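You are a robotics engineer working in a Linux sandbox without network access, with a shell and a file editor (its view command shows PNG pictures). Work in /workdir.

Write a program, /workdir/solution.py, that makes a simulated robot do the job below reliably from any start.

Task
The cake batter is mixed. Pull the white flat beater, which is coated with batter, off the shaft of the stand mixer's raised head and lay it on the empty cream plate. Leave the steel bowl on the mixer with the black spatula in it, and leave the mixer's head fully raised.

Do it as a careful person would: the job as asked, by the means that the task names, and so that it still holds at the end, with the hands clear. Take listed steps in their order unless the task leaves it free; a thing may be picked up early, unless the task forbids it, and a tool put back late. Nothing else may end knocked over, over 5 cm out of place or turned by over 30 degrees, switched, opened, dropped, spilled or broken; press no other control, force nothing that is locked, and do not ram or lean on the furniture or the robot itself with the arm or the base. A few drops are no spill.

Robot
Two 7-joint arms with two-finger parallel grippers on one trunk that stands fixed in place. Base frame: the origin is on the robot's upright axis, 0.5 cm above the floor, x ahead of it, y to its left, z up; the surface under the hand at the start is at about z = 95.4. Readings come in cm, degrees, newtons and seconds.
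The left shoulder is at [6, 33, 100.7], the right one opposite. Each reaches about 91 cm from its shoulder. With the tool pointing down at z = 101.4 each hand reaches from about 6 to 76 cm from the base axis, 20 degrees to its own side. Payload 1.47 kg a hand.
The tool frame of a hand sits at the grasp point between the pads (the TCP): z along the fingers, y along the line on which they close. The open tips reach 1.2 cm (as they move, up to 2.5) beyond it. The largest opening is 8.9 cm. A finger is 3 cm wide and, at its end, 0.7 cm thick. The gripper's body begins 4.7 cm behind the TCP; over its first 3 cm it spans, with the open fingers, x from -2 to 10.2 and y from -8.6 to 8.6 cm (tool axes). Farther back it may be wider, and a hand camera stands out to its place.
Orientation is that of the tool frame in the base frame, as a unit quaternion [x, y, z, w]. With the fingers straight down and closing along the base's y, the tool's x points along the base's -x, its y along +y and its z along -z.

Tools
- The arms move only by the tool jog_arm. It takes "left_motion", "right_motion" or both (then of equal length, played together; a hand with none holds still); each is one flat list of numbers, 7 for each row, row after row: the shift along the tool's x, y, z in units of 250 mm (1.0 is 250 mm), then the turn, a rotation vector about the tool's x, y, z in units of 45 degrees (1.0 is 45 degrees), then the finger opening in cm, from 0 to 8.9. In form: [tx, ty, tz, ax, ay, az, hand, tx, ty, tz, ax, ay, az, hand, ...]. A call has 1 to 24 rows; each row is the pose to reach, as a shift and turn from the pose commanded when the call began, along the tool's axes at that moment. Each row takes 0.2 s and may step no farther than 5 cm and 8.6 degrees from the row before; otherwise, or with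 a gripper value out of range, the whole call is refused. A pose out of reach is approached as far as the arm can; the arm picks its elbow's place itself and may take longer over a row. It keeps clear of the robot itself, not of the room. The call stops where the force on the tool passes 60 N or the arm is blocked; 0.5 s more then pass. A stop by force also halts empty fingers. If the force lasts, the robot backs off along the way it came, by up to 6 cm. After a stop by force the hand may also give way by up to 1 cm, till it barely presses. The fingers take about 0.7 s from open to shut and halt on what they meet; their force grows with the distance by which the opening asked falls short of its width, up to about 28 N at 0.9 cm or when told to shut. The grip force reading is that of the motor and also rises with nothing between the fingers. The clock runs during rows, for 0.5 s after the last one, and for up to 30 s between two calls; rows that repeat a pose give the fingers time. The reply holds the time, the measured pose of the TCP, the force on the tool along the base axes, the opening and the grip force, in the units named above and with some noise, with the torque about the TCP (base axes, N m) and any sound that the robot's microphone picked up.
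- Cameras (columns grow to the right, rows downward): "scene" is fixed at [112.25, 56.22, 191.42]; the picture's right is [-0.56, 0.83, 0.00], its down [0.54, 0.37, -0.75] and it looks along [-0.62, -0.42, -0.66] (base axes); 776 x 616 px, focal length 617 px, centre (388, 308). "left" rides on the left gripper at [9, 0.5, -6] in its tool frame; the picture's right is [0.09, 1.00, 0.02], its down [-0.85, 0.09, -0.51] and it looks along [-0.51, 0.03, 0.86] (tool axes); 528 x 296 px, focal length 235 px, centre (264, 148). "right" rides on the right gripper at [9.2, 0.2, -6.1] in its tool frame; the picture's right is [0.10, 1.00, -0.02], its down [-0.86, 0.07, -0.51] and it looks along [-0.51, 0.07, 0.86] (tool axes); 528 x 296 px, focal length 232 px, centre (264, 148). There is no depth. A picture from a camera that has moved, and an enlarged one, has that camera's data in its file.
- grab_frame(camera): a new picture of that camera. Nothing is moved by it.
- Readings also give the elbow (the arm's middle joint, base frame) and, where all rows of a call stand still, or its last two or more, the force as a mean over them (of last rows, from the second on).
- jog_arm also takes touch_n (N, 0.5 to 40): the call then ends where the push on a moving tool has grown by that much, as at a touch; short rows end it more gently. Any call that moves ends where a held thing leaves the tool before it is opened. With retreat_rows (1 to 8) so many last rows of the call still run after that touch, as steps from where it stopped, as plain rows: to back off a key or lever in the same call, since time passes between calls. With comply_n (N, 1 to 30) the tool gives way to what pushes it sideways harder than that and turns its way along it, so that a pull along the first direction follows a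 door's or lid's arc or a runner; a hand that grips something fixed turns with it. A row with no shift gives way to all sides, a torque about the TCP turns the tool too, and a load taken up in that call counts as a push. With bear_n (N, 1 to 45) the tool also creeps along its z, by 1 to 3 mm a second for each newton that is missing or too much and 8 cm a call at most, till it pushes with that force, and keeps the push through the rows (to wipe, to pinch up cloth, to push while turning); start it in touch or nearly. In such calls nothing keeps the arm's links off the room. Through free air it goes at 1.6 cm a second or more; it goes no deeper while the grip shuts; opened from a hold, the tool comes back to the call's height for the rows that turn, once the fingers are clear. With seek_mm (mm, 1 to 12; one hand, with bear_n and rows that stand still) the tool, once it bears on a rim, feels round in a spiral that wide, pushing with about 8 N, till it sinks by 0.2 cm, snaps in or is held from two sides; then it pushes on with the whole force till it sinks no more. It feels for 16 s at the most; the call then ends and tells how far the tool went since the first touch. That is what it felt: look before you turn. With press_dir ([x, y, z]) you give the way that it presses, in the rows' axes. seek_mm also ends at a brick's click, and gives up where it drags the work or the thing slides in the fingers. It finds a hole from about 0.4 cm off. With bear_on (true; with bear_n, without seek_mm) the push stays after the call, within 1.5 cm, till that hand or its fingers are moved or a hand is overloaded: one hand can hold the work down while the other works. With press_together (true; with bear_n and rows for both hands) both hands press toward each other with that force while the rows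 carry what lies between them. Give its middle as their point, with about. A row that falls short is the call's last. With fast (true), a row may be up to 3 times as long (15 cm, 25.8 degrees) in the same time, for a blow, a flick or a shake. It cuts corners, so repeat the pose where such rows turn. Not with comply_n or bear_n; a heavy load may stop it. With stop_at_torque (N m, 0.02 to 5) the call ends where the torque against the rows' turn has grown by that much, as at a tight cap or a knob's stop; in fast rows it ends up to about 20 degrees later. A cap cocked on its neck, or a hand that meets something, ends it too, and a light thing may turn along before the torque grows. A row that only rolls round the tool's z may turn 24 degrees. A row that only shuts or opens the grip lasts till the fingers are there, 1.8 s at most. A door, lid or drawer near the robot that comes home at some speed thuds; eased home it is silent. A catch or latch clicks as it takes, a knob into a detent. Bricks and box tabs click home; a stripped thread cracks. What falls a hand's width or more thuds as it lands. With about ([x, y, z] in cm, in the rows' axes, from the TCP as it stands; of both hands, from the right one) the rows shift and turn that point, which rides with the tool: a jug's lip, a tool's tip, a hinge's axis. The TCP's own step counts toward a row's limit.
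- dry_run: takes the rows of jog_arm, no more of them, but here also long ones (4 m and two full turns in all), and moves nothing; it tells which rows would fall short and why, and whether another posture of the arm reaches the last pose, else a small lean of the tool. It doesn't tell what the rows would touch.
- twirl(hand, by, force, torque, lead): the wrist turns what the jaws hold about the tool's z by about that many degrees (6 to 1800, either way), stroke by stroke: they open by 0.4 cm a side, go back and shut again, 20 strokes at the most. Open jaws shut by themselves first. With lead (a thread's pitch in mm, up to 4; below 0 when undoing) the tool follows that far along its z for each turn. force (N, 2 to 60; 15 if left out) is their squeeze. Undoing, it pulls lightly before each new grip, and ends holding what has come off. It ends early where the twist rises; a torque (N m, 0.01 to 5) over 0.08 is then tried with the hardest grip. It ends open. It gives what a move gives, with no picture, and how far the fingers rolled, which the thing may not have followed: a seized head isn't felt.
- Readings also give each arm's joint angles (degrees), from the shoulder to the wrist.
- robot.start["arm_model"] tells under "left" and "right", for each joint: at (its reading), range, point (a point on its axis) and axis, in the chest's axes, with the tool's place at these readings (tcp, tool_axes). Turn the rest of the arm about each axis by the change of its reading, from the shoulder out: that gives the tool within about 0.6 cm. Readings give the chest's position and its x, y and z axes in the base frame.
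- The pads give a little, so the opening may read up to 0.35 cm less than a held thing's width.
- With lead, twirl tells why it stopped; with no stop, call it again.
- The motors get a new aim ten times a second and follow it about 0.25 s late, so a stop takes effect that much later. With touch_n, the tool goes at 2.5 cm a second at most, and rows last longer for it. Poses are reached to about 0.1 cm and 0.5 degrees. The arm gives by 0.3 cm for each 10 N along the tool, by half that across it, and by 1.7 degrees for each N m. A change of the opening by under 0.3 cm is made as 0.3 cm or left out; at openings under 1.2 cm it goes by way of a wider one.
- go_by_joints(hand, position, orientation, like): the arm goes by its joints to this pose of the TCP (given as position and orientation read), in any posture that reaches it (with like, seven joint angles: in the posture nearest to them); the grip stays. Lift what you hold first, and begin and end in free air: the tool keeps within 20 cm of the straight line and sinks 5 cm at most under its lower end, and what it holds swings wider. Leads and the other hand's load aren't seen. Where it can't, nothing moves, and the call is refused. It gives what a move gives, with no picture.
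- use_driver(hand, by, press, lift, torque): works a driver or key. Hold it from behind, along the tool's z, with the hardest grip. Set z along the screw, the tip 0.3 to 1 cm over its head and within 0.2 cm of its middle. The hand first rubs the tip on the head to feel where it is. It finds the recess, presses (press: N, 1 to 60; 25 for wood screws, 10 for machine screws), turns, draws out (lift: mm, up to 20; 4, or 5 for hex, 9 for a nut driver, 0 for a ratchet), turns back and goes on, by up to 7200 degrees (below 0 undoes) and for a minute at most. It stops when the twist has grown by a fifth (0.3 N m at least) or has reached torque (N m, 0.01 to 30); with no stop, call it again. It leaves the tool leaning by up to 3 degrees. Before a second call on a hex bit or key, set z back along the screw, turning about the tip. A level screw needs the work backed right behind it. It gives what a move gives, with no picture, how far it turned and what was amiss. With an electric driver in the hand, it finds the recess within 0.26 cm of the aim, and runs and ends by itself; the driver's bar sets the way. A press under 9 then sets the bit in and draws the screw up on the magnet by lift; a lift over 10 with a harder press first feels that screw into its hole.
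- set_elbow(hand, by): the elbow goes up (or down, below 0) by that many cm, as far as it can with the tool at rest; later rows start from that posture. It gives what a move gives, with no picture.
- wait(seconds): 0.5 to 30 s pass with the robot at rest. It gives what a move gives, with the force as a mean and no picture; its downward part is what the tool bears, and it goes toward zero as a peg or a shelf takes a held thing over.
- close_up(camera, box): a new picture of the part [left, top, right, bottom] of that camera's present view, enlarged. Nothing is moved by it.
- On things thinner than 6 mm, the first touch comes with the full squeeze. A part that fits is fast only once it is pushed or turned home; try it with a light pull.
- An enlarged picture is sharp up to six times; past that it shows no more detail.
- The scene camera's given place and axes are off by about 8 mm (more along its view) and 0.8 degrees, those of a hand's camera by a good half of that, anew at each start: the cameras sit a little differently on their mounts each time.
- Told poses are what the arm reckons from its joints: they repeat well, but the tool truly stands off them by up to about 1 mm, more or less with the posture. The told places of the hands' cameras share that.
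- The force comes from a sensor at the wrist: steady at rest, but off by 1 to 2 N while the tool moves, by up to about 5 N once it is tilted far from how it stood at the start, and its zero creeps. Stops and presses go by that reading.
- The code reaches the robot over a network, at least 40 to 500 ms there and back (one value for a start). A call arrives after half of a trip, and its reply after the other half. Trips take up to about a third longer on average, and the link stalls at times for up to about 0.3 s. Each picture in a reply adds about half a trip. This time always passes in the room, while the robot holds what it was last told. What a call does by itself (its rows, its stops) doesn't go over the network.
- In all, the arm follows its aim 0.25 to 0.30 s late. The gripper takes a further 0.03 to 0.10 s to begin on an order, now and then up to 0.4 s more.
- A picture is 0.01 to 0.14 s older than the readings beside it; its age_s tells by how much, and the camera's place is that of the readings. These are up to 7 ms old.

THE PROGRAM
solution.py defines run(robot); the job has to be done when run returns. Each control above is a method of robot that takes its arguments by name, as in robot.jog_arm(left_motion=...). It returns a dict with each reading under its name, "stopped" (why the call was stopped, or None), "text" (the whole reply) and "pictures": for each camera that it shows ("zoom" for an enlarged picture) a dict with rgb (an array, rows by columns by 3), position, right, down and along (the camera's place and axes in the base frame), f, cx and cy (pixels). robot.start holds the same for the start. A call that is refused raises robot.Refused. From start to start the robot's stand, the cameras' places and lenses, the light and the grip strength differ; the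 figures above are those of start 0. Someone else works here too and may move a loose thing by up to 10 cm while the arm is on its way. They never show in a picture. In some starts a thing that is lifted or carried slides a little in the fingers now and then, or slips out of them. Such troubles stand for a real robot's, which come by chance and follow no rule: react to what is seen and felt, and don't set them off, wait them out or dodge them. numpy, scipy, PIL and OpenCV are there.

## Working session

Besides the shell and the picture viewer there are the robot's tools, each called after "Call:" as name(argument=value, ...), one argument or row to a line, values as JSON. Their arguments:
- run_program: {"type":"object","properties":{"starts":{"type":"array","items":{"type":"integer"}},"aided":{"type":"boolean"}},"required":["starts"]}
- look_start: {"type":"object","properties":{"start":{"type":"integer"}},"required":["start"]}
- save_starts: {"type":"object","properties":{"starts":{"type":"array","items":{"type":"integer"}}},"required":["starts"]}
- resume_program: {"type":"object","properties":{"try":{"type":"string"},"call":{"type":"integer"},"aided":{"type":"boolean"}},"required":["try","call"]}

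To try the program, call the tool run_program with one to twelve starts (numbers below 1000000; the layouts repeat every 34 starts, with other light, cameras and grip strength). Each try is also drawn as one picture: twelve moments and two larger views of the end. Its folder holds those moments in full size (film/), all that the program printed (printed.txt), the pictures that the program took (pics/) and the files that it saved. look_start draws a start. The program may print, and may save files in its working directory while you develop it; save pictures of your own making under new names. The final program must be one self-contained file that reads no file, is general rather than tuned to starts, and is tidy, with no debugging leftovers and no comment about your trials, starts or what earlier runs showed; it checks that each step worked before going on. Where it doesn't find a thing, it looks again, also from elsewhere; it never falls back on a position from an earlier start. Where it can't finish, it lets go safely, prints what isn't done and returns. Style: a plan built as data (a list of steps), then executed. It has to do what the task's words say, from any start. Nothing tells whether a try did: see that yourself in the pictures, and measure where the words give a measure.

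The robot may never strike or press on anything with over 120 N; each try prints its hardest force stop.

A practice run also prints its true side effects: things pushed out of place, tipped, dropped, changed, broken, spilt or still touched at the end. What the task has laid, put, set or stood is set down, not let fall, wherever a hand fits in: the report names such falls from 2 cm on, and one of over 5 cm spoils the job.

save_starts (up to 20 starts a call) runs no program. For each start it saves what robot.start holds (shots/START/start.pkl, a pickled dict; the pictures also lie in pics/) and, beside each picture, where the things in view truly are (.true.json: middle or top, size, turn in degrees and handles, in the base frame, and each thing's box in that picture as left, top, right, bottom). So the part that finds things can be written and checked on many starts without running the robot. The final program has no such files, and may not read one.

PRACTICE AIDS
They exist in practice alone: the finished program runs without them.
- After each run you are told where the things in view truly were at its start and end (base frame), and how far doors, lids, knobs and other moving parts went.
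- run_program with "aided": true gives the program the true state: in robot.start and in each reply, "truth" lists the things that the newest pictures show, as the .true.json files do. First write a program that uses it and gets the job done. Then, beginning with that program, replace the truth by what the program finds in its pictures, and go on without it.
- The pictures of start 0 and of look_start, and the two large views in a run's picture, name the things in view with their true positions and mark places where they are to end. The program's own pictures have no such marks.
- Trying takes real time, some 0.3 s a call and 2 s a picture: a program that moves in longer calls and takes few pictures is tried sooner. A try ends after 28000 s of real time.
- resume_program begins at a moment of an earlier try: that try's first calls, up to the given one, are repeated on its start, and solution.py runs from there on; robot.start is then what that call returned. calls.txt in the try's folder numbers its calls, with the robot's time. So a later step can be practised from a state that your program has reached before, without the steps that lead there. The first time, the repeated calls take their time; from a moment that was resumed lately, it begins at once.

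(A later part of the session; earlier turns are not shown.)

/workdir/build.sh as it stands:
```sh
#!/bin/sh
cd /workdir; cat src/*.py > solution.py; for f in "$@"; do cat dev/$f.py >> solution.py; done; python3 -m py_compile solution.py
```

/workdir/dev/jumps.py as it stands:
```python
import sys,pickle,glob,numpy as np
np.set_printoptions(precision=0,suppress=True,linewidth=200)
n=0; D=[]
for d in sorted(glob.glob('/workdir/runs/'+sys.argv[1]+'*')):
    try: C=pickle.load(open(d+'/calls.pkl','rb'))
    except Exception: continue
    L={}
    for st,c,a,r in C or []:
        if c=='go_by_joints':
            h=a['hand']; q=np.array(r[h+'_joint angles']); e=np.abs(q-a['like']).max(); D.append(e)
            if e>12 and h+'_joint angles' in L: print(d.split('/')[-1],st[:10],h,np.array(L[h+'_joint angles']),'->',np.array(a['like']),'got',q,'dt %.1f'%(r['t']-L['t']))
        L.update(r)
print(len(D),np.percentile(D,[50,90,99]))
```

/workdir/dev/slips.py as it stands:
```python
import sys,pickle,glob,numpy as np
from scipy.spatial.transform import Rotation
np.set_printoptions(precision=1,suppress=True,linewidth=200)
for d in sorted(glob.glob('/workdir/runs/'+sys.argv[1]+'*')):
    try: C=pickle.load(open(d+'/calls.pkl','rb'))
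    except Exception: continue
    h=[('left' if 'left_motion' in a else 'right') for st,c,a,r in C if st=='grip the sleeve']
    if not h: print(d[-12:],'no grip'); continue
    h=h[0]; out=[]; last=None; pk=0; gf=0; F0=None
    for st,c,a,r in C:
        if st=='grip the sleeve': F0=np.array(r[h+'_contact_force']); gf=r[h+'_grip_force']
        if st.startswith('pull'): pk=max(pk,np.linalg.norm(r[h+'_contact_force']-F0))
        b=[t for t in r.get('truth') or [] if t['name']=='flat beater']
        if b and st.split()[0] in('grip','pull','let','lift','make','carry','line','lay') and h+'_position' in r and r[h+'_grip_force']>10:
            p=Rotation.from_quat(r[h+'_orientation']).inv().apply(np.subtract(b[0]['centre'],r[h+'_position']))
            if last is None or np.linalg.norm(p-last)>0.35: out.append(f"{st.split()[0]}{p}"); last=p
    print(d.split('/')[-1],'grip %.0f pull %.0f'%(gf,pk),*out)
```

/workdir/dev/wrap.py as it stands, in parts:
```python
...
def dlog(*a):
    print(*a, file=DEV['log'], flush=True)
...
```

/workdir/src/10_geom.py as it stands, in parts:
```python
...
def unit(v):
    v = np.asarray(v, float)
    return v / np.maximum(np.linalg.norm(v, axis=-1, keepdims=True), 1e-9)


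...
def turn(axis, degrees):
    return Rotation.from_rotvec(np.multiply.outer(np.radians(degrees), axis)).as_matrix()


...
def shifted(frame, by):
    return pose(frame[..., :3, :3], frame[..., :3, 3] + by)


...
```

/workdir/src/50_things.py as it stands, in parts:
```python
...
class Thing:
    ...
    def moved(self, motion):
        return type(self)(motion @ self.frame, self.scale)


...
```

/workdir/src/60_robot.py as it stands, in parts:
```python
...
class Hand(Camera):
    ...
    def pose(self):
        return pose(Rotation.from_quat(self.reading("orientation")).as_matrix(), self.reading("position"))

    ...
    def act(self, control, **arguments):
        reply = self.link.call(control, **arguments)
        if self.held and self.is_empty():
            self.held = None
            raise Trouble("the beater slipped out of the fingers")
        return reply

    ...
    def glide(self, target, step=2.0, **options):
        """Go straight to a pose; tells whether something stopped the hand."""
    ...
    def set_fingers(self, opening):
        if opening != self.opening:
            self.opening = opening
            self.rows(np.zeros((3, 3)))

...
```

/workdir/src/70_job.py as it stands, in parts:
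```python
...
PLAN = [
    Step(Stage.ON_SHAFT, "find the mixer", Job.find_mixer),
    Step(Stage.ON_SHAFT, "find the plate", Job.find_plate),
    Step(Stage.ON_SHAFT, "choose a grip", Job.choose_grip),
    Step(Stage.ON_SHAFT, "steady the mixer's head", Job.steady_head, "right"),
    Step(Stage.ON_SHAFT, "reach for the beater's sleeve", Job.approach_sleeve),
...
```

Call:
run_program(
  starts=[273,274,275,277,279,281,283,285,287,288,290,291],
  aided=false,
)

```text
start 273: the program ran to its end; ended at 142 s after 116 calls; force stops 0; side effects: none; picture: runs/041_start273/film.png
truly, at the start (base frame, cm): flat beater middle [63.4, 14.0, 130.0], turned 58.0 degrees; cream side plate middle [75.9, -21.7, 101.8], turned -106.0 degrees; mixer head middle [60.1, 32.9, 133.4], turned to 57.0 degrees (shut 0.0, open 57.0); beater shaft middle [62.2, 21.0, 134.6], turned to 0.0 degrees (shut 0.0, open 360.0); striped dish cloth middle [43.9, 44.5, 99.7], its own corners [[51.8, 37.1, 99.5], [51.8, 37.8, 99.7], [51.5, 37.8, 99.9], [51.0, 37.3, 100.1]], 26% lying open; mixer gear hub middle [62.0, 22.0, 137.2], turned to 0.0 degrees (shut 0.0, open 360.0); stand mixer middle [61.8, 22.5, 111.9], turned 100.0 degrees; ring biscuit middle [57.6, 54.5, 117.3], turned -143.0 degrees; ring biscuit middle [53.2, 57.7, 117.9], turned 57.0 degrees; mixer speed dial middle [67.4, 35.0, 135.2], turned to 0.0 degrees (shut 0.0, open 180.0); ring biscuit middle [54.1, 57.0, 114.0], turned -113.0 degrees; ring biscuit middle [57.9, 57.3, 118.1], turned 94.0 degrees; ring biscuit middle [55.4, 58.3, 116.6], turned 122.0 degrees; ring biscuit middle [49.4, 61.3, 114.6], turned -138.0 degrees; ring biscuit middle [58.2, 59.0, 119.7], turned 88.0 degrees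; ring biscuit middle [55.0, 59.8, 114.9], turned 131.0 degrees
truly, at the end (base frame, cm): flat beater middle [76.0, -21.6, 102.1], turned 1.0 degrees; cream side plate middle [75.8, -21.7, 101.8], turned -106.0 degrees; mixer gear hub middle [62.0, 22.0, 137.2], turned to -3.2 degrees (shut 0.0, open 360.0); beater shaft middle [62.3, 21.0, 134.6], turned to -7.6 degrees (shut 0.0, open 360.0); mixer head middle [60.0, 32.9, 133.4], turned to 57.0 degrees (shut 0.0, open 57.0); mixer speed dial middle [67.4, 35.0, 135.2], turned to 0.0 degrees (shut 0.0, open 180.0); plastic chopping board middle [66.4, -28.8, 100.1], turned 93.0 degrees; wire whisk middle [66.1, -46.2, 102.6], turned 77.0 degrees; vanilla bottle cap middle [61.1, -72.3, 118.4], turned 156.0 degrees; rubber spatula middle [61.9, 5.7, 117.2], turned -100.0 degrees
truly, parts that move: mixer head turns from 0 (shut) to 57 (open) degrees: 57 at the start, 57 to 57 on the way, 57 at the end; beater shaft turns from 0 (shut) to 360 (open) degrees: 0 at the start, -7.6 to 4.1 on the way, -7.6 at the end; mixer gear hub turns from 0 (shut) to 360 (open) degrees: 0 at the start, -3.2 to 1.7 on the way, -3.2 at the end; mixer speed dial turns from 0 (shut) to 180 (open) degrees: 0 at the start, 0 to 0 on the way, 0 at the end
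done: the beater lies on the plate

start 274: the program ran to its end; ended at 177 s after 119 calls; force stops 0; side effects: none; picture: runs/041_start274/film.png
truly, at the start (base frame, cm): flat beater middle [76.1, 27.4, 126.0], turned 50.0 degrees; cream side plate middle [80.6, -9.0, 98.3], turned 51.0 degrees; vanilla bottle cap middle [54.9, -62.6, 114.7], turned 176.0 degrees; vanilla bottle middle [54.9, -62.6, 105.6], turned 176.0 degrees; wire whisk middle [66.1, -33.9, 98.8], turned 114.0 degrees
truly, at the end (base frame, cm): flat beater middle [80.7, -9.5, 98.8], turned -60.0 degrees; cream side plate middle [80.6, -9.0, 98.3], turned 51.0 degrees; rubber spatula middle [73.4, 19.6, 113.5], turned -109.0 degrees; plastic chopping board middle [72.7, -14.5, 96.7], turned 85.0 degrees; vanilla bottle cap middle [54.9, -62.6, 114.7], turned 176.0 degrees; wire whisk middle [66.1, -33.9, 98.8], turned 114.0 degrees; steel mixing bowl middle [76.1, 26.0, 108.6], turned 84.0 degrees; beater shaft middle [75.9, 34.3, 130.5], turned to -0.5 degrees (shut 0.0, open 360.0); vanilla bottle middle [54.9, -62.6, 105.6], turned 176.0 degrees; mixer gear hub middle [75.9, 35.3, 133.0], turned to -0.2 degrees (shut 0.0, open 360.0)
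truly, parts that move: beater shaft turns from 0 (shut) to 360 (open) degrees: 0 at the start, -2 to 1 on the way, -0.5 at the end; mixer gear hub turns from 0 (shut) to 360 (open) degrees: 0 at the start, -0.8 to 0.4 on the way, -0.2 at the end; mixer head turns from 0 (shut) to 57 (open) degrees: 57 at the start, 56.8 to 57 on the way, 57 at the end; mixer speed dial turns from 0 (shut) to 180 (open) degrees: 0 at the start, 0 to 0 on the way, 0 at the end
done: the beater lies on the plate

start 275: the program ran to its end; ended at 162 s after 131 calls; force stops 0; side effects: none; picture: runs/041_start275/film.png
truly, at the start (base frame, cm): flat beater middle [64.0, 19.9, 126.4], turned 57.0 degrees; cream side plate middle [73.2, -15.4, 98.8], turned 95.0 degrees; mixer gear hub middle [62.8, 27.7, 133.4], turned to 0.0 degrees (shut 0.0, open 360.0); beater shaft middle [63.0, 26.7, 130.8], turned to 0.0 degrees (shut 0.0, open 360.0); wire whisk middle [63.0, -43.0, 99.5], turned 36.0 degrees; mixer head middle [61.1, 38.4, 129.7], turned to 57.0 degrees (shut 0.0, open 57.0); rubber spatula middle [62.3, 11.8, 113.9], turned -102.0 degrees; plastic chopping board middle [66.0, -22.0, 97.1], turned 92.0 degrees
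truly, at the end (base frame, cm): flat beater middle [73.2, -15.0, 99.1], turned -13.0 degrees; cream side plate middle [73.2, -15.2, 98.8], turned 96.0 degrees; mixer gear hub middle [62.8, 27.7, 133.4], turned to 0.9 degrees (shut 0.0, open 360.0); beater shaft middle [62.9, 26.7, 130.8], turned to 2.1 degrees (shut 0.0, open 360.0); mixer head middle [61.1, 38.4, 129.7], turned to 57.0 degrees (shut 0.0, open 57.0); mixer speed dial middle [68.4, 40.3, 131.5], turned to 0.0 degrees (shut 0.0, open 180.0); plastic chopping board middle [66.0, -22.0, 97.1], turned 92.0 degrees; wire whisk middle [63.0, -43.0, 99.5], turned 36.0 degrees; glass mixing bowl middle [78.9, -55.9, 101.8], turned 111.0 degrees
truly, parts that move: mixer gear hub turns from 0 (shut) to 360 (open) degrees: 0 at the start, -0.3 to 1 on the way, 0.9 at the end; beater shaft turns from 0 (shut) to 360 (open) degrees: 0 at the start, -0.7 to 2.3 on the way, 2.1 at the end; mixer head turns from 0 (shut) to 57 (open) degrees: 57 at the start, 57 to 57 on the way, 57 at the end; mixer speed dial turns from 0 (shut) to 180 (open) degrees: 0 at the start, 0 to 0 on the way, 0 at the end
done: the beater lies on the plate

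start 277: the program ran to its end; ended at 145 s after 113 calls; force stops 0; side effects: none; picture: runs/041_start277/film.png
truly, at the start (base frame, cm): flat beater middle [59.4, 6.0, 112.5], turned 49.0 degrees; cream side plate middle [62.7, -26.6, 88.0], turned 99.0 degrees; glass jar lid middle [61.8, 50.9, 120.6], turned 83.0 degrees; ring biscuit middle [53.9, 47.9, 103.0], turned 10.0 degrees; ring biscuit middle [53.4, 52.4, 102.3], turned -10.0 degrees; ring biscuit middle [54.9, 56.8, 102.2], turned -131.0 degrees; ring biscuit middle [56.1, 54.8, 102.7], turned 87.0 degrees; ring biscuit middle [53.5, 48.4, 99.4], turned -147.0 degrees; ring biscuit middle [55.4, 49.0, 101.1], turned 71.0 degrees; ring biscuit middle [56.3, 44.8, 102.4], turned 48.0 degrees; ring biscuit middle [55.7, 53.2, 101.6], turned 134.0 degrees; ring biscuit middle [58.3, 49.0, 102.7], turned 79.0 degrees; ring biscuit middle [54.1, 53.9, 98.7], turned 166.0 degrees; ring biscuit middle [60.0, 49.6, 103.8], turned 105.0 degrees; ring biscuit middle [58.4, 45.0, 101.2], turned 113.0 degrees; ring biscuit middle [60.9, 45.2, 103.9], turned 79.0 degrees
truly, at the end (base frame, cm): flat beater middle [63.2, -26.8, 88.2], turned -26.0 degrees; cream side plate middle [62.7, -26.6, 88.0], turned 99.0 degrees; mixer gear hub middle [59.2, 13.0, 118.8], turned to 0.3 degrees (shut 0.0, open 360.0); beater shaft middle [59.2, 12.1, 116.5], turned to 0.8 degrees (shut 0.0, open 360.0); plastic chopping board middle [56.1, -31.3, 86.5], turned 84.0 degrees; mixer head middle [59.0, 22.6, 115.5], turned to 57.0 degrees (shut 0.0, open 57.0); wire whisk middle [53.5, -46.2, 88.6], turned 68.0 degrees; mixer speed dial middle [65.7, 23.5, 117.1], turned to 0.0 degrees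 (shut 0.0, open 180.0); rubber spatula middle [56.9, -1.0, 101.4], turned -110.0 degrees; steel mixing bowl middle [59.4, 4.7, 97.1], turned 83.0 degrees
truly, parts that move: mixer head turns from 0 (shut) to 57 (open) degrees: 57 at the start, 57 to 57 on the way, 57 at the end; mixer gear hub turns from 0 (shut) to 360 (open) degrees: -0 at the start, -0 to 0.3 on the way, 0.3 at the end; mixer speed dial turns from 0 (shut) to 180 (open) degrees: 0 at the start, 0 to 0 on the way, 0 at the end; beater shaft turns from 0 (shut) to 360 (open) degrees: -0 at the start, -0 to 0.8 on the way, 0.8 at the end
done: the beater lies on the plate

start 279: the program ran to its end; ended at 200 s after 122 calls; force stops 0; side effects: none; picture: runs/041_start279/film.png
truly, at the start (base frame, cm): flat beater middle [65.7, 16.6, 128.7], turned 57.0 degrees; cream side plate middle [76.4, -18.6, 100.5], turned 136.0 degrees; mixer head middle [62.9, 35.4, 132.1], turned to 57.0 degrees (shut 0.0, open 57.0); striped dish cloth middle [47.1, 47.5, 98.5], its own corners [[54.8, 39.9, 98.3], [54.9, 40.6, 98.5], [54.6, 40.6, 98.7], [54.1, 40.1, 98.9]], 26% lying open; beater shaft middle [64.7, 23.5, 133.3], turned to -0.0 degrees (shut 0.0, open 360.0); mixer gear hub middle [64.5, 24.5, 135.9], turned to -0.0 degrees (shut 0.0, open 360.0); stand mixer middle [64.4, 25.0, 110.6], turned 98.0 degrees; mixer speed dial middle [70.3, 37.3, 133.9], turned to 0.0 degrees (shut 0.0, open 180.0); steel mixing bowl middle [65.9, 15.1, 111.0], turned 90.0 degrees; rubber spatula middle [63.9, 8.3, 116.0], turned -102.0 degrees; wire whisk middle [66.6, -44.4, 101.3], turned 75.0 degrees; plastic chopping board middle [67.4, -26.2, 98.8], turned 92.0 degrees
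truly, at the end (base frame, cm): flat beater middle [76.3, -18.7, 100.8], turned 17.0 degrees; cream side plate middle [76.4, -18.6, 100.5], turned 136.0 degrees; mixer gear hub middle [64.5, 24.5, 135.9], turned to 2.7 degrees (shut 0.0, open 360.0); beater shaft middle [64.6, 23.5, 133.3], turned to 6.4 degrees (shut 0.0, open 360.0); mixer head middle [62.9, 35.5, 132.1], turned to 57.0 degrees (shut 0.0, open 57.0); mixer speed dial middle [70.3, 37.3, 133.9], turned to 0.0 degrees (shut 0.0, open 180.0); plastic chopping board middle [67.4, -26.2, 98.8], turned 92.0 degrees; wire whisk middle [66.6, -44.4, 101.3], turned 75.0 degrees; rubber spatula middle [63.9, 8.4, 115.9], turned -102.0 degrees
truly, parts that move: mixer head turns from 0 (shut) to 57 (open) degrees: 57 at the start, 57 to 57 on the way, 57 at the end; beater shaft turns from 0 (shut) to 360 (open) degrees: -0 at the start, -0.2 to 8.1 on the way, 6.4 at the end; mixer gear hub turns from 0 (shut) to 360 (open) degrees: -0 at the start, -0.1 to 3.4 on the way, 2.7 at the end; mixer speed dial turns from 0 (shut) to 180 (open) degrees: 0 at the start, 0 to 0 on the way, 0 at the end
done: the beater lies on the plate

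start 281: the program ran to its end; ended at 165 s after 113 calls; force stops 0; side effects: none; picture: runs/041_start281/film.png
truly, at the start (base frame, cm): flat beater middle [51.8, 22.3, 112.4], turned 63.0 degrees; cream side plate middle [65.0, -8.0, 87.9], turned -147.0 degrees; mixer gear hub middle [50.1, 29.0, 118.7], turned to 0.0 degrees (shut 0.0, open 360.0); beater shaft middle [50.3, 28.1, 116.4], turned to 0.0 degrees (shut 0.0, open 360.0); mixer head middle [47.6, 38.3, 115.4], turned to 57.0 degrees (shut 0.0, open 57.0); mixer speed dial middle [53.8, 40.6, 117.0], turned to 0.0 degrees (shut 0.0, open 180.0); rubber spatula middle [51.1, 14.9, 101.4], turned -96.0 degrees; steel mixing bowl middle [52.2, 21.0, 97.1], turned 97.0 degrees
truly, at the end (base frame, cm): flat beater middle [65.5, -8.0, 88.2], turned -14.0 degrees; cream side plate middle [64.9, -7.9, 87.9], turned -149.0 degrees; mixer gear hub middle [50.0, 29.0, 118.7], turned to 1.5 degrees (shut 0.0, open 360.0); beater shaft middle [50.2, 28.1, 116.4], turned to 3.7 degrees (shut 0.0, open 360.0); mixer head middle [47.6, 38.3, 115.4], turned to 57.0 degrees (shut 0.0, open 57.0); mixer speed dial middle [53.8, 40.7, 117.0], turned to 0.0 degrees (shut 0.0, open 180.0); plastic chopping board middle [57.4, -14.5, 86.5], turned 98.0 degrees; rubber spatula middle [51.1, 15.0, 101.3], turned -96.0 degrees; wire whisk middle [56.1, -32.3, 88.4], turned 84.0 degrees; steel mixing bowl middle [52.2, 21.1, 97.1], turned 97.0 degrees
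truly, parts that move: mixer gear hub turns from 0 (shut) to 360 (open) degrees: 0 at the start, -0.2 to 1.6 on the way, 1.5 at the end; beater shaft turns from 0 (shut) to 360 (open) degrees: 0 at the start, -0.6 to 3.8 on the way, 3.7 at the end; mixer head turns from 0 (shut) to 57 (open) degrees: 57 at the start, 57 to 57 on the way, 57 at the end; mixer speed dial turns from 0 (shut) to 180 (open) degrees: 0 at the start, 0 to 0 on the way, 0 at the end
done: the beater lies on the plate

start 283: the program ran to its end; ended at 139 s after 110 calls; force stops 0; side effects: none; picture: runs/041_start283/film.png
truly, at the start (base frame, cm): flat beater middle [57.0, 9.3, 113.9], turned 50.0 degrees; cream side plate middle [60.9, -23.5, 89.1], turned 66.0 degrees; glass jar lid middle [58.6, 54.6, 122.3], turned 84.0 degrees; ring biscuit middle [50.6, 51.3, 104.4], turned 12.0 degrees; ring biscuit middle [50.0, 55.9, 103.8], turned -9.0 degrees; ring biscuit middle [53.1, 48.2, 103.8], turned 49.0 degrees; ring biscuit middle [52.6, 58.4, 104.2], turned 88.0 degrees; ring biscuit middle [52.1, 52.5, 102.5], turned 72.0 degrees; ring biscuit middle [50.1, 51.9, 100.8], turned -145.0 degrees; ring biscuit middle [51.4, 60.4, 103.6], turned -130.0 degrees; ring biscuit middle [52.3, 56.8, 103.0], turned 135.0 degrees; ring biscuit middle [55.0, 52.5, 104.2], turned 80.0 degrees; ring biscuit middle [56.7, 53.3, 105.3], turned 106.0 degrees; ring biscuit middle [50.6, 57.5, 100.0], turned 168.0 degrees; ring biscuit middle [57.8, 48.8, 105.4], turned 80.0 degrees; ring biscuit middle [55.2, 48.5, 102.6], turned 114.0 degrees
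truly, at the end (base frame, cm): flat beater middle [61.0, -23.4, 89.4], turned -10.0 degrees; cream side plate middle [60.8, -23.4, 89.1], turned 65.0 degrees; mixer gear hub middle [56.7, 16.3, 120.2], turned to 1.5 degrees (shut 0.0, open 360.0); beater shaft middle [56.7, 15.4, 117.9], turned to 3.7 degrees (shut 0.0, open 360.0); plastic chopping board middle [54.5, -28.4, 87.6], turned 85.0 degrees; mixer head middle [56.4, 26.1, 116.9], turned to 57.0 degrees (shut 0.0, open 57.0); wire whisk middle [52.1, -43.6, 89.8], turned 69.0 degrees; mixer speed dial middle [63.0, 27.0, 118.5], turned to 0.0 degrees (shut 0.0, open 180.0); rubber spatula middle [54.7, 2.2, 102.6], turned -108.0 degrees; steel mixing bowl middle [57.1, 8.0, 98.3], turned 84.0 degrees
truly, parts that move: mixer gear hub turns from 0 (shut) to 360 (open) degrees: -0 at the start, -0.1 to 1.5 on the way, 1.5 at the end; beater shaft turns from 0 (shut) to 360 (open) degrees: -0 at the start, -0.2 to 3.7 on the way, 3.7 at the end; mixer head turns from 0 (shut) to 57 (open) degrees: 57 at the start, 57 to 57 on the way, 57 at the end; mixer speed dial turns from 0 (shut) to 180 (open) degrees: 0 at the start, 0 to 0 on the way, 0 at the end
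done: the beater lies on the plate

start 285: the program ran to its end; ended at 182 s after 131 calls; force stops 0; side effects: none; picture: runs/041_start285/film.png
truly, at the start (base frame, cm): flat beater middle [50.9, 16.7, 116.8], turned 57.0 degrees; cream side plate middle [62.6, -16.2, 91.2], turned 36.0 degrees; glass jar lid middle [47.7, 63.4, 122.4], turned 90.0 degrees; ring biscuit middle [40.6, 59.6, 105.5], turned 18.0 degrees; ring biscuit middle [39.6, 63.8, 104.9], turned -3.0 degrees; ring biscuit middle [43.2, 56.9, 104.9], turned 55.0 degrees; ring biscuit middle [41.9, 60.8, 103.6], turned 78.0 degrees; ring biscuit middle [44.6, 61.2, 105.3], turned 86.0 degrees; ring biscuit middle [40.1, 60.1, 102.1], turned -139.0 degrees; mixer head middle [48.3, 33.8, 119.8], turned to 57.0 degrees (shut 0.0, open 57.0); ring biscuit middle [47.6, 57.9, 106.4], turned 86.0 degrees; ring biscuit middle [46.1, 62.0, 106.3], turned 112.0 degrees; ring biscuit middle [41.8, 66.4, 105.2], turned 94.0 degrees; ring biscuit middle [41.6, 64.9, 104.1], turned 141.0 degrees; ring biscuit middle [45.2, 57.4, 103.7], turned 120.0 degrees; ring biscuit middle [47.3, 56.4, 105.1], turned 92.0 degrees
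truly, at the end (base frame, cm): flat beater middle [62.9, -16.3, 91.5], turned -58.0 degrees; cream side plate middle [62.8, -16.0, 91.2], turned 37.0 degrees; mixer gear hub middle [49.8, 23.9, 123.2], turned to 2.2 degrees (shut 0.0, open 360.0); beater shaft middle [49.9, 23.0, 120.9], turned to 5.3 degrees (shut 0.0, open 360.0); mixer head middle [48.3, 33.8, 119.8], turned to 57.0 degrees (shut 0.0, open 57.0); mixer speed dial middle [55.1, 35.5, 121.5], turned to 0.0 degrees (shut 0.0, open 180.0); plastic chopping board middle [52.4, -22.1, 89.7], turned 92.0 degrees; rubber spatula middle [49.3, 9.2, 105.1], turned -102.0 degrees; wire whisk middle [45.5, -39.9, 91.7], turned 82.0 degrees
truly, parts that move: mixer head turns from 0 (shut) to 57 (open) degrees: 57 at the start, 57 to 57 on the way, 57 at the end; mixer gear hub turns from 0 (shut) to 360 (open) degrees: 0 at the start, -0.2 to 2.2 on the way, 2.2 at the end; beater shaft turns from 0 (shut) to 360 (open) degrees: 0 at the start, -0.5 to 5.3 on the way, 5.3 at the end; mixer speed dial turns from 0 (shut) to 180 (open) degrees: 0 at the start, 0 to 0 on the way, 0 at the end
done: the beater lies on the plate

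start 287: the program ran to its end; ended at 158 s after 123 calls; force stops 0; side effects: none; picture: runs/041_start287/film.png
truly, at the start (base frame, cm): flat beater middle [72.6, 13.6, 128.0], turned 59.0 degrees; cream side plate middle [86.0, -23.0, 99.9], turned 76.0 degrees; striped dish cloth middle [52.9, 43.8, 97.9], its own corners [[60.8, 36.5, 97.7], [60.8, 37.1, 97.9], [60.5, 37.2, 98.1], [60.0, 36.7, 98.3]], 26% lying open; mixer head middle [69.1, 32.4, 131.4], turned to 57.0 degrees (shut 0.0, open 57.0); ring biscuit middle [59.8, 60.6, 114.9], turned 20.0 degrees; ring biscuit middle [62.8, 57.9, 114.3], turned 57.0 degrees; ring biscuit middle [59.4, 61.1, 111.3], turned -137.0 degrees; ring biscuit middle [63.7, 57.3, 110.8], turned -112.0 degrees; ring biscuit middle [66.8, 55.1, 113.8], turned -142.0 degrees; beater shaft middle [71.3, 20.5, 132.6], turned to -0.0 degrees (shut 0.0, open 360.0); mixer gear hub middle [71.1, 21.5, 135.2], turned to -0.0 degrees (shut 0.0, open 360.0); ring biscuit middle [58.6, 65.1, 114.3], turned -1.0 degrees; ring biscuit middle [64.8, 58.5, 113.1], turned 122.0 degrees; ring biscuit middle [67.1, 57.6, 114.5], turned 94.0 degrees; stand mixer middle [70.9, 22.0, 110.0], turned 101.0 degrees; ring biscuit middle [61.5, 64.0, 111.8], turned 58.0 degrees
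truly, at the end (base frame, cm): flat beater middle [86.8, -22.9, 100.2], turned 3.0 degrees; cream side plate middle [86.4, -23.0, 99.9], turned 84.0 degrees; mixer gear hub middle [71.1, 21.6, 135.2], turned to 4.0 degrees (shut 0.0, open 360.0); beater shaft middle [71.2, 20.5, 132.6], turned to 9.5 degrees (shut 0.0, open 360.0); mixer head middle [69.1, 32.4, 131.4], turned to 57.0 degrees (shut 0.0, open 57.0); mixer speed dial middle [76.4, 34.6, 133.2], turned to 0.0 degrees (shut 0.0, open 180.0); plastic chopping board middle [75.9, -28.9, 98.2], turned 94.0 degrees; wire whisk middle [78.5, -49.0, 100.7], turned 50.0 degrees; rubber spatula middle [71.1, 5.4, 115.3], turned -100.0 degrees
truly, parts that move: mixer head turns from 0 (shut) to 57 (open) degrees: 57 at the start, 57 to 57 on the way, 57 at the end; beater shaft turns from 0 (shut) to 360 (open) degrees: -0 at the start, -0 to 10.5 on the way, 9.5 at the end; mixer gear hub turns from 0 (shut) to 360 (open) degrees: -0 at the start, -0 to 4.4 on the way, 4 at the end; mixer speed dial turns from 0 (shut) to 180 (open) degrees: 0 at the start, 0 to 0 on the way, 0 at the end
done: the beater lies on the plate

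start 288: the program ran to its end; ended at 153 s after 120 calls; force stops 0; side effects: none; picture: runs/041_start288/film.png
truly, at the start (base frame, cm): flat beater middle [58.5, 17.7, 115.8], turned 63.0 degrees; cream side plate middle [70.1, -14.6, 90.4], turned -137.0 degrees; glass jar lid middle [50.6, 63.6, 119.3], turned 96.0 degrees; ring biscuit middle [44.3, 59.3, 103.6], turned 24.0 degrees; ring biscuit middle [43.0, 63.2, 103.0], turned 3.0 degrees; ring biscuit middle [47.1, 57.1, 103.1], turned 61.0 degrees; ring biscuit middle [45.4, 60.6, 101.9], turned 84.0 degrees; ring biscuit middle [44.8, 65.8, 103.4], turned 100.0 degrees; ring biscuit middle [43.9, 59.7, 100.4], turned -133.0 degrees; ring biscuit middle [43.3, 67.3, 102.9], turned -117.0 degrees; ring biscuit middle [44.8, 64.4, 102.4], turned 147.0 degrees; ring biscuit middle [47.9, 61.2, 103.4], turned 92.0 degrees; ring biscuit middle [49.2, 62.1, 104.3], turned 118.0 degrees; ring biscuit middle [51.0, 58.5, 104.5], turned 92.0 degrees; ring biscuit middle [48.8, 57.7, 102.0], turned 126.0 degrees; ring biscuit middle [43.2, 64.6, 99.7], turned 180.0 degrees
truly, at the end (base frame, cm): flat beater middle [70.4, -14.6, 90.7], turned -28.0 degrees; cream side plate middle [70.1, -14.5, 90.4], turned -137.0 degrees; mixer gear hub middle [56.7, 24.7, 122.2], turned to 1.0 degrees (shut 0.0, open 360.0); beater shaft middle [56.9, 23.8, 119.9], turned to 2.5 degrees (shut 0.0, open 360.0); mixer head middle [54.2, 34.3, 118.9], turned to 57.0 degrees (shut 0.0, open 57.0); mixer speed dial middle [60.6, 36.7, 120.5], turned to 0.0 degrees (shut 0.0, open 180.0); rubber spatula middle [57.7, 10.1, 104.3], turned -96.0 degrees; plastic chopping board middle [64.2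, -20.5, 88.9], turned 98.0 degrees; wire whisk middle [65.2, -36.3, 91.0], turned 82.0 degrees; steel mixing bowl middle [58.8, 16.4, 99.9], turned 97.0 degrees
truly, parts that move: mixer gear hub turns from 0 (shut) to 360 (open) degrees: -0 at the start, -0 to 1.1 on the way, 1 at the end; beater shaft turns from 0 (shut) to 360 (open) degrees: -0 at the start, -0 to 2.6 on the way, 2.5 at the end; mixer head turns from 0 (shut) to 57 (open) degrees: 57 at the start, 57 to 57 on the way, 57 at the end; mixer speed dial turns from 0 (shut) to 180 (open) degrees: 0 at the start, 0 to 0 on the way, 0 at the end
done: the beater lies on the plate

start 290: the program ran to its end; ended at 171 s after 136 calls; force stops 0; side effects: none; picture: runs/041_start290/film.png
truly, at the start (base frame, cm): flat beater middle [66.7, 17.6, 126.4], turned 52.0 degrees; cream side plate middle [75.8, -19.1, 98.6], turned 8.0 degrees; mixer head middle [65.5, 36.4, 129.7], turned to 57.0 degrees (shut 0.0, open 57.0); beater shaft middle [66.3, 24.5, 130.9], turned to 0.0 degrees (shut 0.0, open 360.0); mixer gear hub middle [66.2, 25.5, 133.5], turned to 0.0 degrees (shut 0.0, open 360.0); stand mixer middle [66.1, 26.0, 108.5], turned 94.0 degrees; mixer speed dial middle [72.9, 37.7, 131.6], turned to 0.0 degrees (shut 0.0, open 180.0); striped dish cloth middle [50.9, 49.5, 96.6], its own corners [[57.8, 41.4, 96.4], [58.0, 42.1, 96.5], [57.7, 42.1, 96.7], [57.1, 41.7, 96.9]], 26% lying open; rubber spatula middle [64.3, 9.5, 113.8], turned -107.0 degrees; steel mixing bowl middle [66.8, 16.1, 108.9], turned 86.0 degrees; ring biscuit middle [65.9, 58.9, 112.4], turned -149.0 degrees; ring biscuit middle [62.2, 62.2, 113.0], turned 50.0 degrees; ring biscuit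 middle [63.0, 61.4, 109.4], turned -119.0 degrees; ring biscuit middle [59.6, 65.2, 113.6], turned 13.0 degrees; ring biscuit middle [66.5, 61.3, 113.2], turned 88.0 degrees; ring biscuit middle [64.3, 62.5, 111.7], turned 116.0 degrees
truly, at the end (base frame, cm): flat beater middle [76.1, -19.3, 98.9], turned -32.0 degrees; cream side plate middle [75.8, -19.0, 98.6], turned 8.0 degrees; mixer gear hub middle [66.2, 25.5, 133.5], turned to 2.5 degrees (shut 0.0, open 360.0); beater shaft middle [66.2, 24.5, 130.9], turned to 5.9 degrees (shut 0.0, open 360.0); mixer head middle [65.5, 36.4, 129.7], turned to 57.0 degrees (shut 0.0, open 57.0); mixer speed dial middle [72.9, 37.7, 131.6], turned to 0.0 degrees (shut 0.0, open 180.0); wire whisk middle [62.7, -42.6, 99.4], turned 71.0 degrees; plastic chopping board middle [65.0, -24.7, 96.9], turned 87.0 degrees; vanilla bottle cap middle [46.4, -68.5, 114.9], turned 93.0 degrees; rubber spatula middle [64.3, 9.6, 113.7], turned -107.0 degrees
truly, parts that move: mixer head turns from 0 (shut) to 57 (open) degrees: 57 at the start, 57 to 57 on the way, 57 at the end; beater shaft turns from 0 (shut) to 360 (open) degrees: 0 at the start, -0.3 to 6.1 on the way, 5.9 at the end; mixer gear hub turns from 0 (shut) to 360 (open) degrees: 0 at the start, -0.1 to 2.6 on the way, 2.5 at the end; mixer speed dial turns from 0 (shut) to 180 (open) degrees: 0 at the start, 0 to 0 on the way, 0 at the end
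done: the beater lies on the plate

start 291: the program ran to its end; ended at 163 s after 107 calls; force stops 0; side effects: none; picture: runs/041_start291/film.png
truly, at the start (base frame, cm): flat beater middle [53.9, 7.6, 113.3], turned 53.0 degrees; cream side plate middle [62.6, -23.7, 88.6], turned 120.0 degrees; glass jar lid middle [53.3, 52.8, 121.0], turned 87.0 degrees; ring biscuit middle [45.6, 49.2, 103.5], turned 14.0 degrees; ring biscuit middle [44.8, 53.7, 102.9], turned -6.0 degrees; ring biscuit middle [47.3, 56.2, 103.3], turned 91.0 degrees; ring biscuit middle [46.0, 58.1, 102.8], turned -127.0 degrees; ring biscuit middle [48.2, 46.3, 102.9], turned 52.0 degrees; ring biscuit middle [47.0, 54.7, 102.2], turned 138.0 degrees; ring biscuit middle [47.0, 50.4, 101.6], turned 75.0 degrees; ring biscuit middle [45.2, 49.7, 100.0], turned -142.0 degrees; ring biscuit middle [49.9, 50.6, 103.3], turned 83.0 degrees; ring biscuit middle [51.5, 51.4, 104.4], turned 109.0 degrees; ring biscuit middle [45.4, 55.2, 99.3], turned 170.0 degrees; ring biscuit middle [52.8, 47.1, 104.5], turned 83.0 degrees; ring biscuit middle [50.3, 46.7, 101.7], turned 117.0 degrees
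truly, at the end (base frame, cm): flat beater middle [62.7, -23.6, 88.9], turned -10.0 degrees; cream side plate middle [62.5, -23.7, 88.6], turned 118.0 degrees; mixer gear hub middle [53.3, 14.7, 119.6], turned to 0.9 degrees (shut 0.0, open 360.0); beater shaft middle [53.4, 13.8, 117.3], turned to 2.2 degrees (shut 0.0, open 360.0); plastic chopping board middle [53.3, -29.8, 87.1], turned 88.0 degrees; mixer head middle [52.4, 24.3, 116.3], turned to 57.0 degrees (shut 0.0, open 57.0); mixer speed dial middle [59.0, 25.6, 117.9], turned to 0.0 degrees (shut 0.0, open 180.0); wire whisk middle [49.7, -46.9, 89.0], turned 86.0 degrees; rubber spatula middle [52.0, 0.6, 102.1], turned -105.0 degrees; steel mixing bowl middle [54.0, 6.4, 97.8], turned 87.0 degrees
truly, parts that move: mixer head turns from 0 (shut) to 57 (open) degrees: 57 at the start, 57 to 57 on the way, 57 at the end; mixer speed dial turns from 0 (shut) to 180 (open) degrees: 0 at the start, 0 to 0 on the way, 0 at the end; mixer gear hub turns from 0 (shut) to 360 (open) degrees: -0 at the start, -0 to 0.9 on the way, 0.9 at the end; beater shaft turns from 0 (shut) to 360 (open) degrees: -0 at the start, -0 to 2.2 on the way, 2.2 at the end
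done: the beater lies on the plate
```

```bash
cd /workdir
cat > dev/inject.py <<'E'

# ======== fault injection
import os
_rng = np.random.default_rng()
_start = int(os.getcwd().split('start')[-1]) if 'start' in os.getcwd() else None
MODE = MODES.get(_start, MODES.get(None))
dlog('TROUBLE? MODE', MODE, os.getcwd())
def once(name, before=None, after=None, instead=None):
    k = [s.name for s in PLAN].index(name); act = PLAN[k].action; st = []
    def f(job):
        first = not st; st.append(1)
        if first and instead: return instead(job)
        if first and before: before(job)
        act(job)
        if first and after: after(job)
    PLAN[k] = PLAN[k]._replace(action=f)
def _drop(job, far):
    h = job.taker
    d = unit((h.arm.points[0] - job.plate.place) * (1, 1, 0)) @ turn(Z, _rng.uniform(-35, 35)) * far
    h.glide(shifted(h.pose, d))
    dlog('TROUBLE? DROP', d)
    h.set_fingers(6); h.set_fingers(0)
if MODE == 'drop': once('carry the beater to the plate', after=lambda j: _drop(j, _rng.uniform(14, 20)))
if MODE == 'rim': once('carry the beater to the plate', after=lambda j: _drop(j, _rng.uniform(7, 11)))
if MODE == 'on': once('carry the beater to the plate', after=lambda j: _drop(j, 0.1))
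if MODE == 'plate':
    def f(job): job.plate = job.plate.moved(pose(place=turn(Z, _rng.uniform(130, 270)) @ X * 9))
    once('carry the beater to the plate', before=f)
if MODE == 'head': once("steady the mixer's head", instead=lambda j: None)
E
cat > dev/modes.py <<'E'

MODES = {None: 'drop', 308: 'head', 306: 'drop', 310: 'rim', 312: 'on', 314: 'plate', 316: 'head'}
E
./build.sh wrap modes inject; python3 dev/jumps.py 041 | tail -15; python3 dev/slips.py 041 | tail -15
```

```text
041_start274 find the m left [  45.  -27.  -11.   77.   -4.  111. -144.] -> [  45.  -47.  -15.  106.   -7.   81. -146.] got [  21.  -44.   -7.  106.    9.   82. -160.] dt 1.6
041_start277 find the m left [-67. -43.  15.  94.  34. 114. 142.] -> [-78. -61.  15.  98.  63. 115. 144.] got [-38. -52.  17. 102.  36.  91. 162.] dt 1.4
041_start287 reach for  right [ 73.  -2. -66.  96.  39.  25.  12.] -> [ 87.   1. -77.  97.  41.  19.  32.] got [ 73.   0. -63.  97.  39.  18.  34.] dt 1.3
041_start288 carry the  right [  84.   10.  -43.   92.  -90.   21. -106.] -> [  93.    3.  -54.   95.  -67.   19. -102.] got [  81.    3.  -41.   94.  -68.   20. -101.] dt 1.3
041_start291 find the m left [-44. -39.  16.  97.   9. 106. 143.] -> [-21. -57.  24. 109.  12.  78. 148.] got [ 11. -47.  18. 108. -14.  78. 169.] dt 2.1
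395 [ 1.  5. 13.]
041_start273 grip 28 pull 16
041_start274 grip 28 pull 3
041_start275 grip 24 pull 14
041_start277 grip 28 pull 14
041_start279 grip 28 pull 13
041_start281 grip 20 pull 14
041_start283 grip 28 pull 17
041_start285 grip 28 pull 15
041_start287 grip 28 pull 8
041_start288 grip 26 pull 15
041_start290 grip 26 pull 15
041_start291 grip 28 pull 18
```

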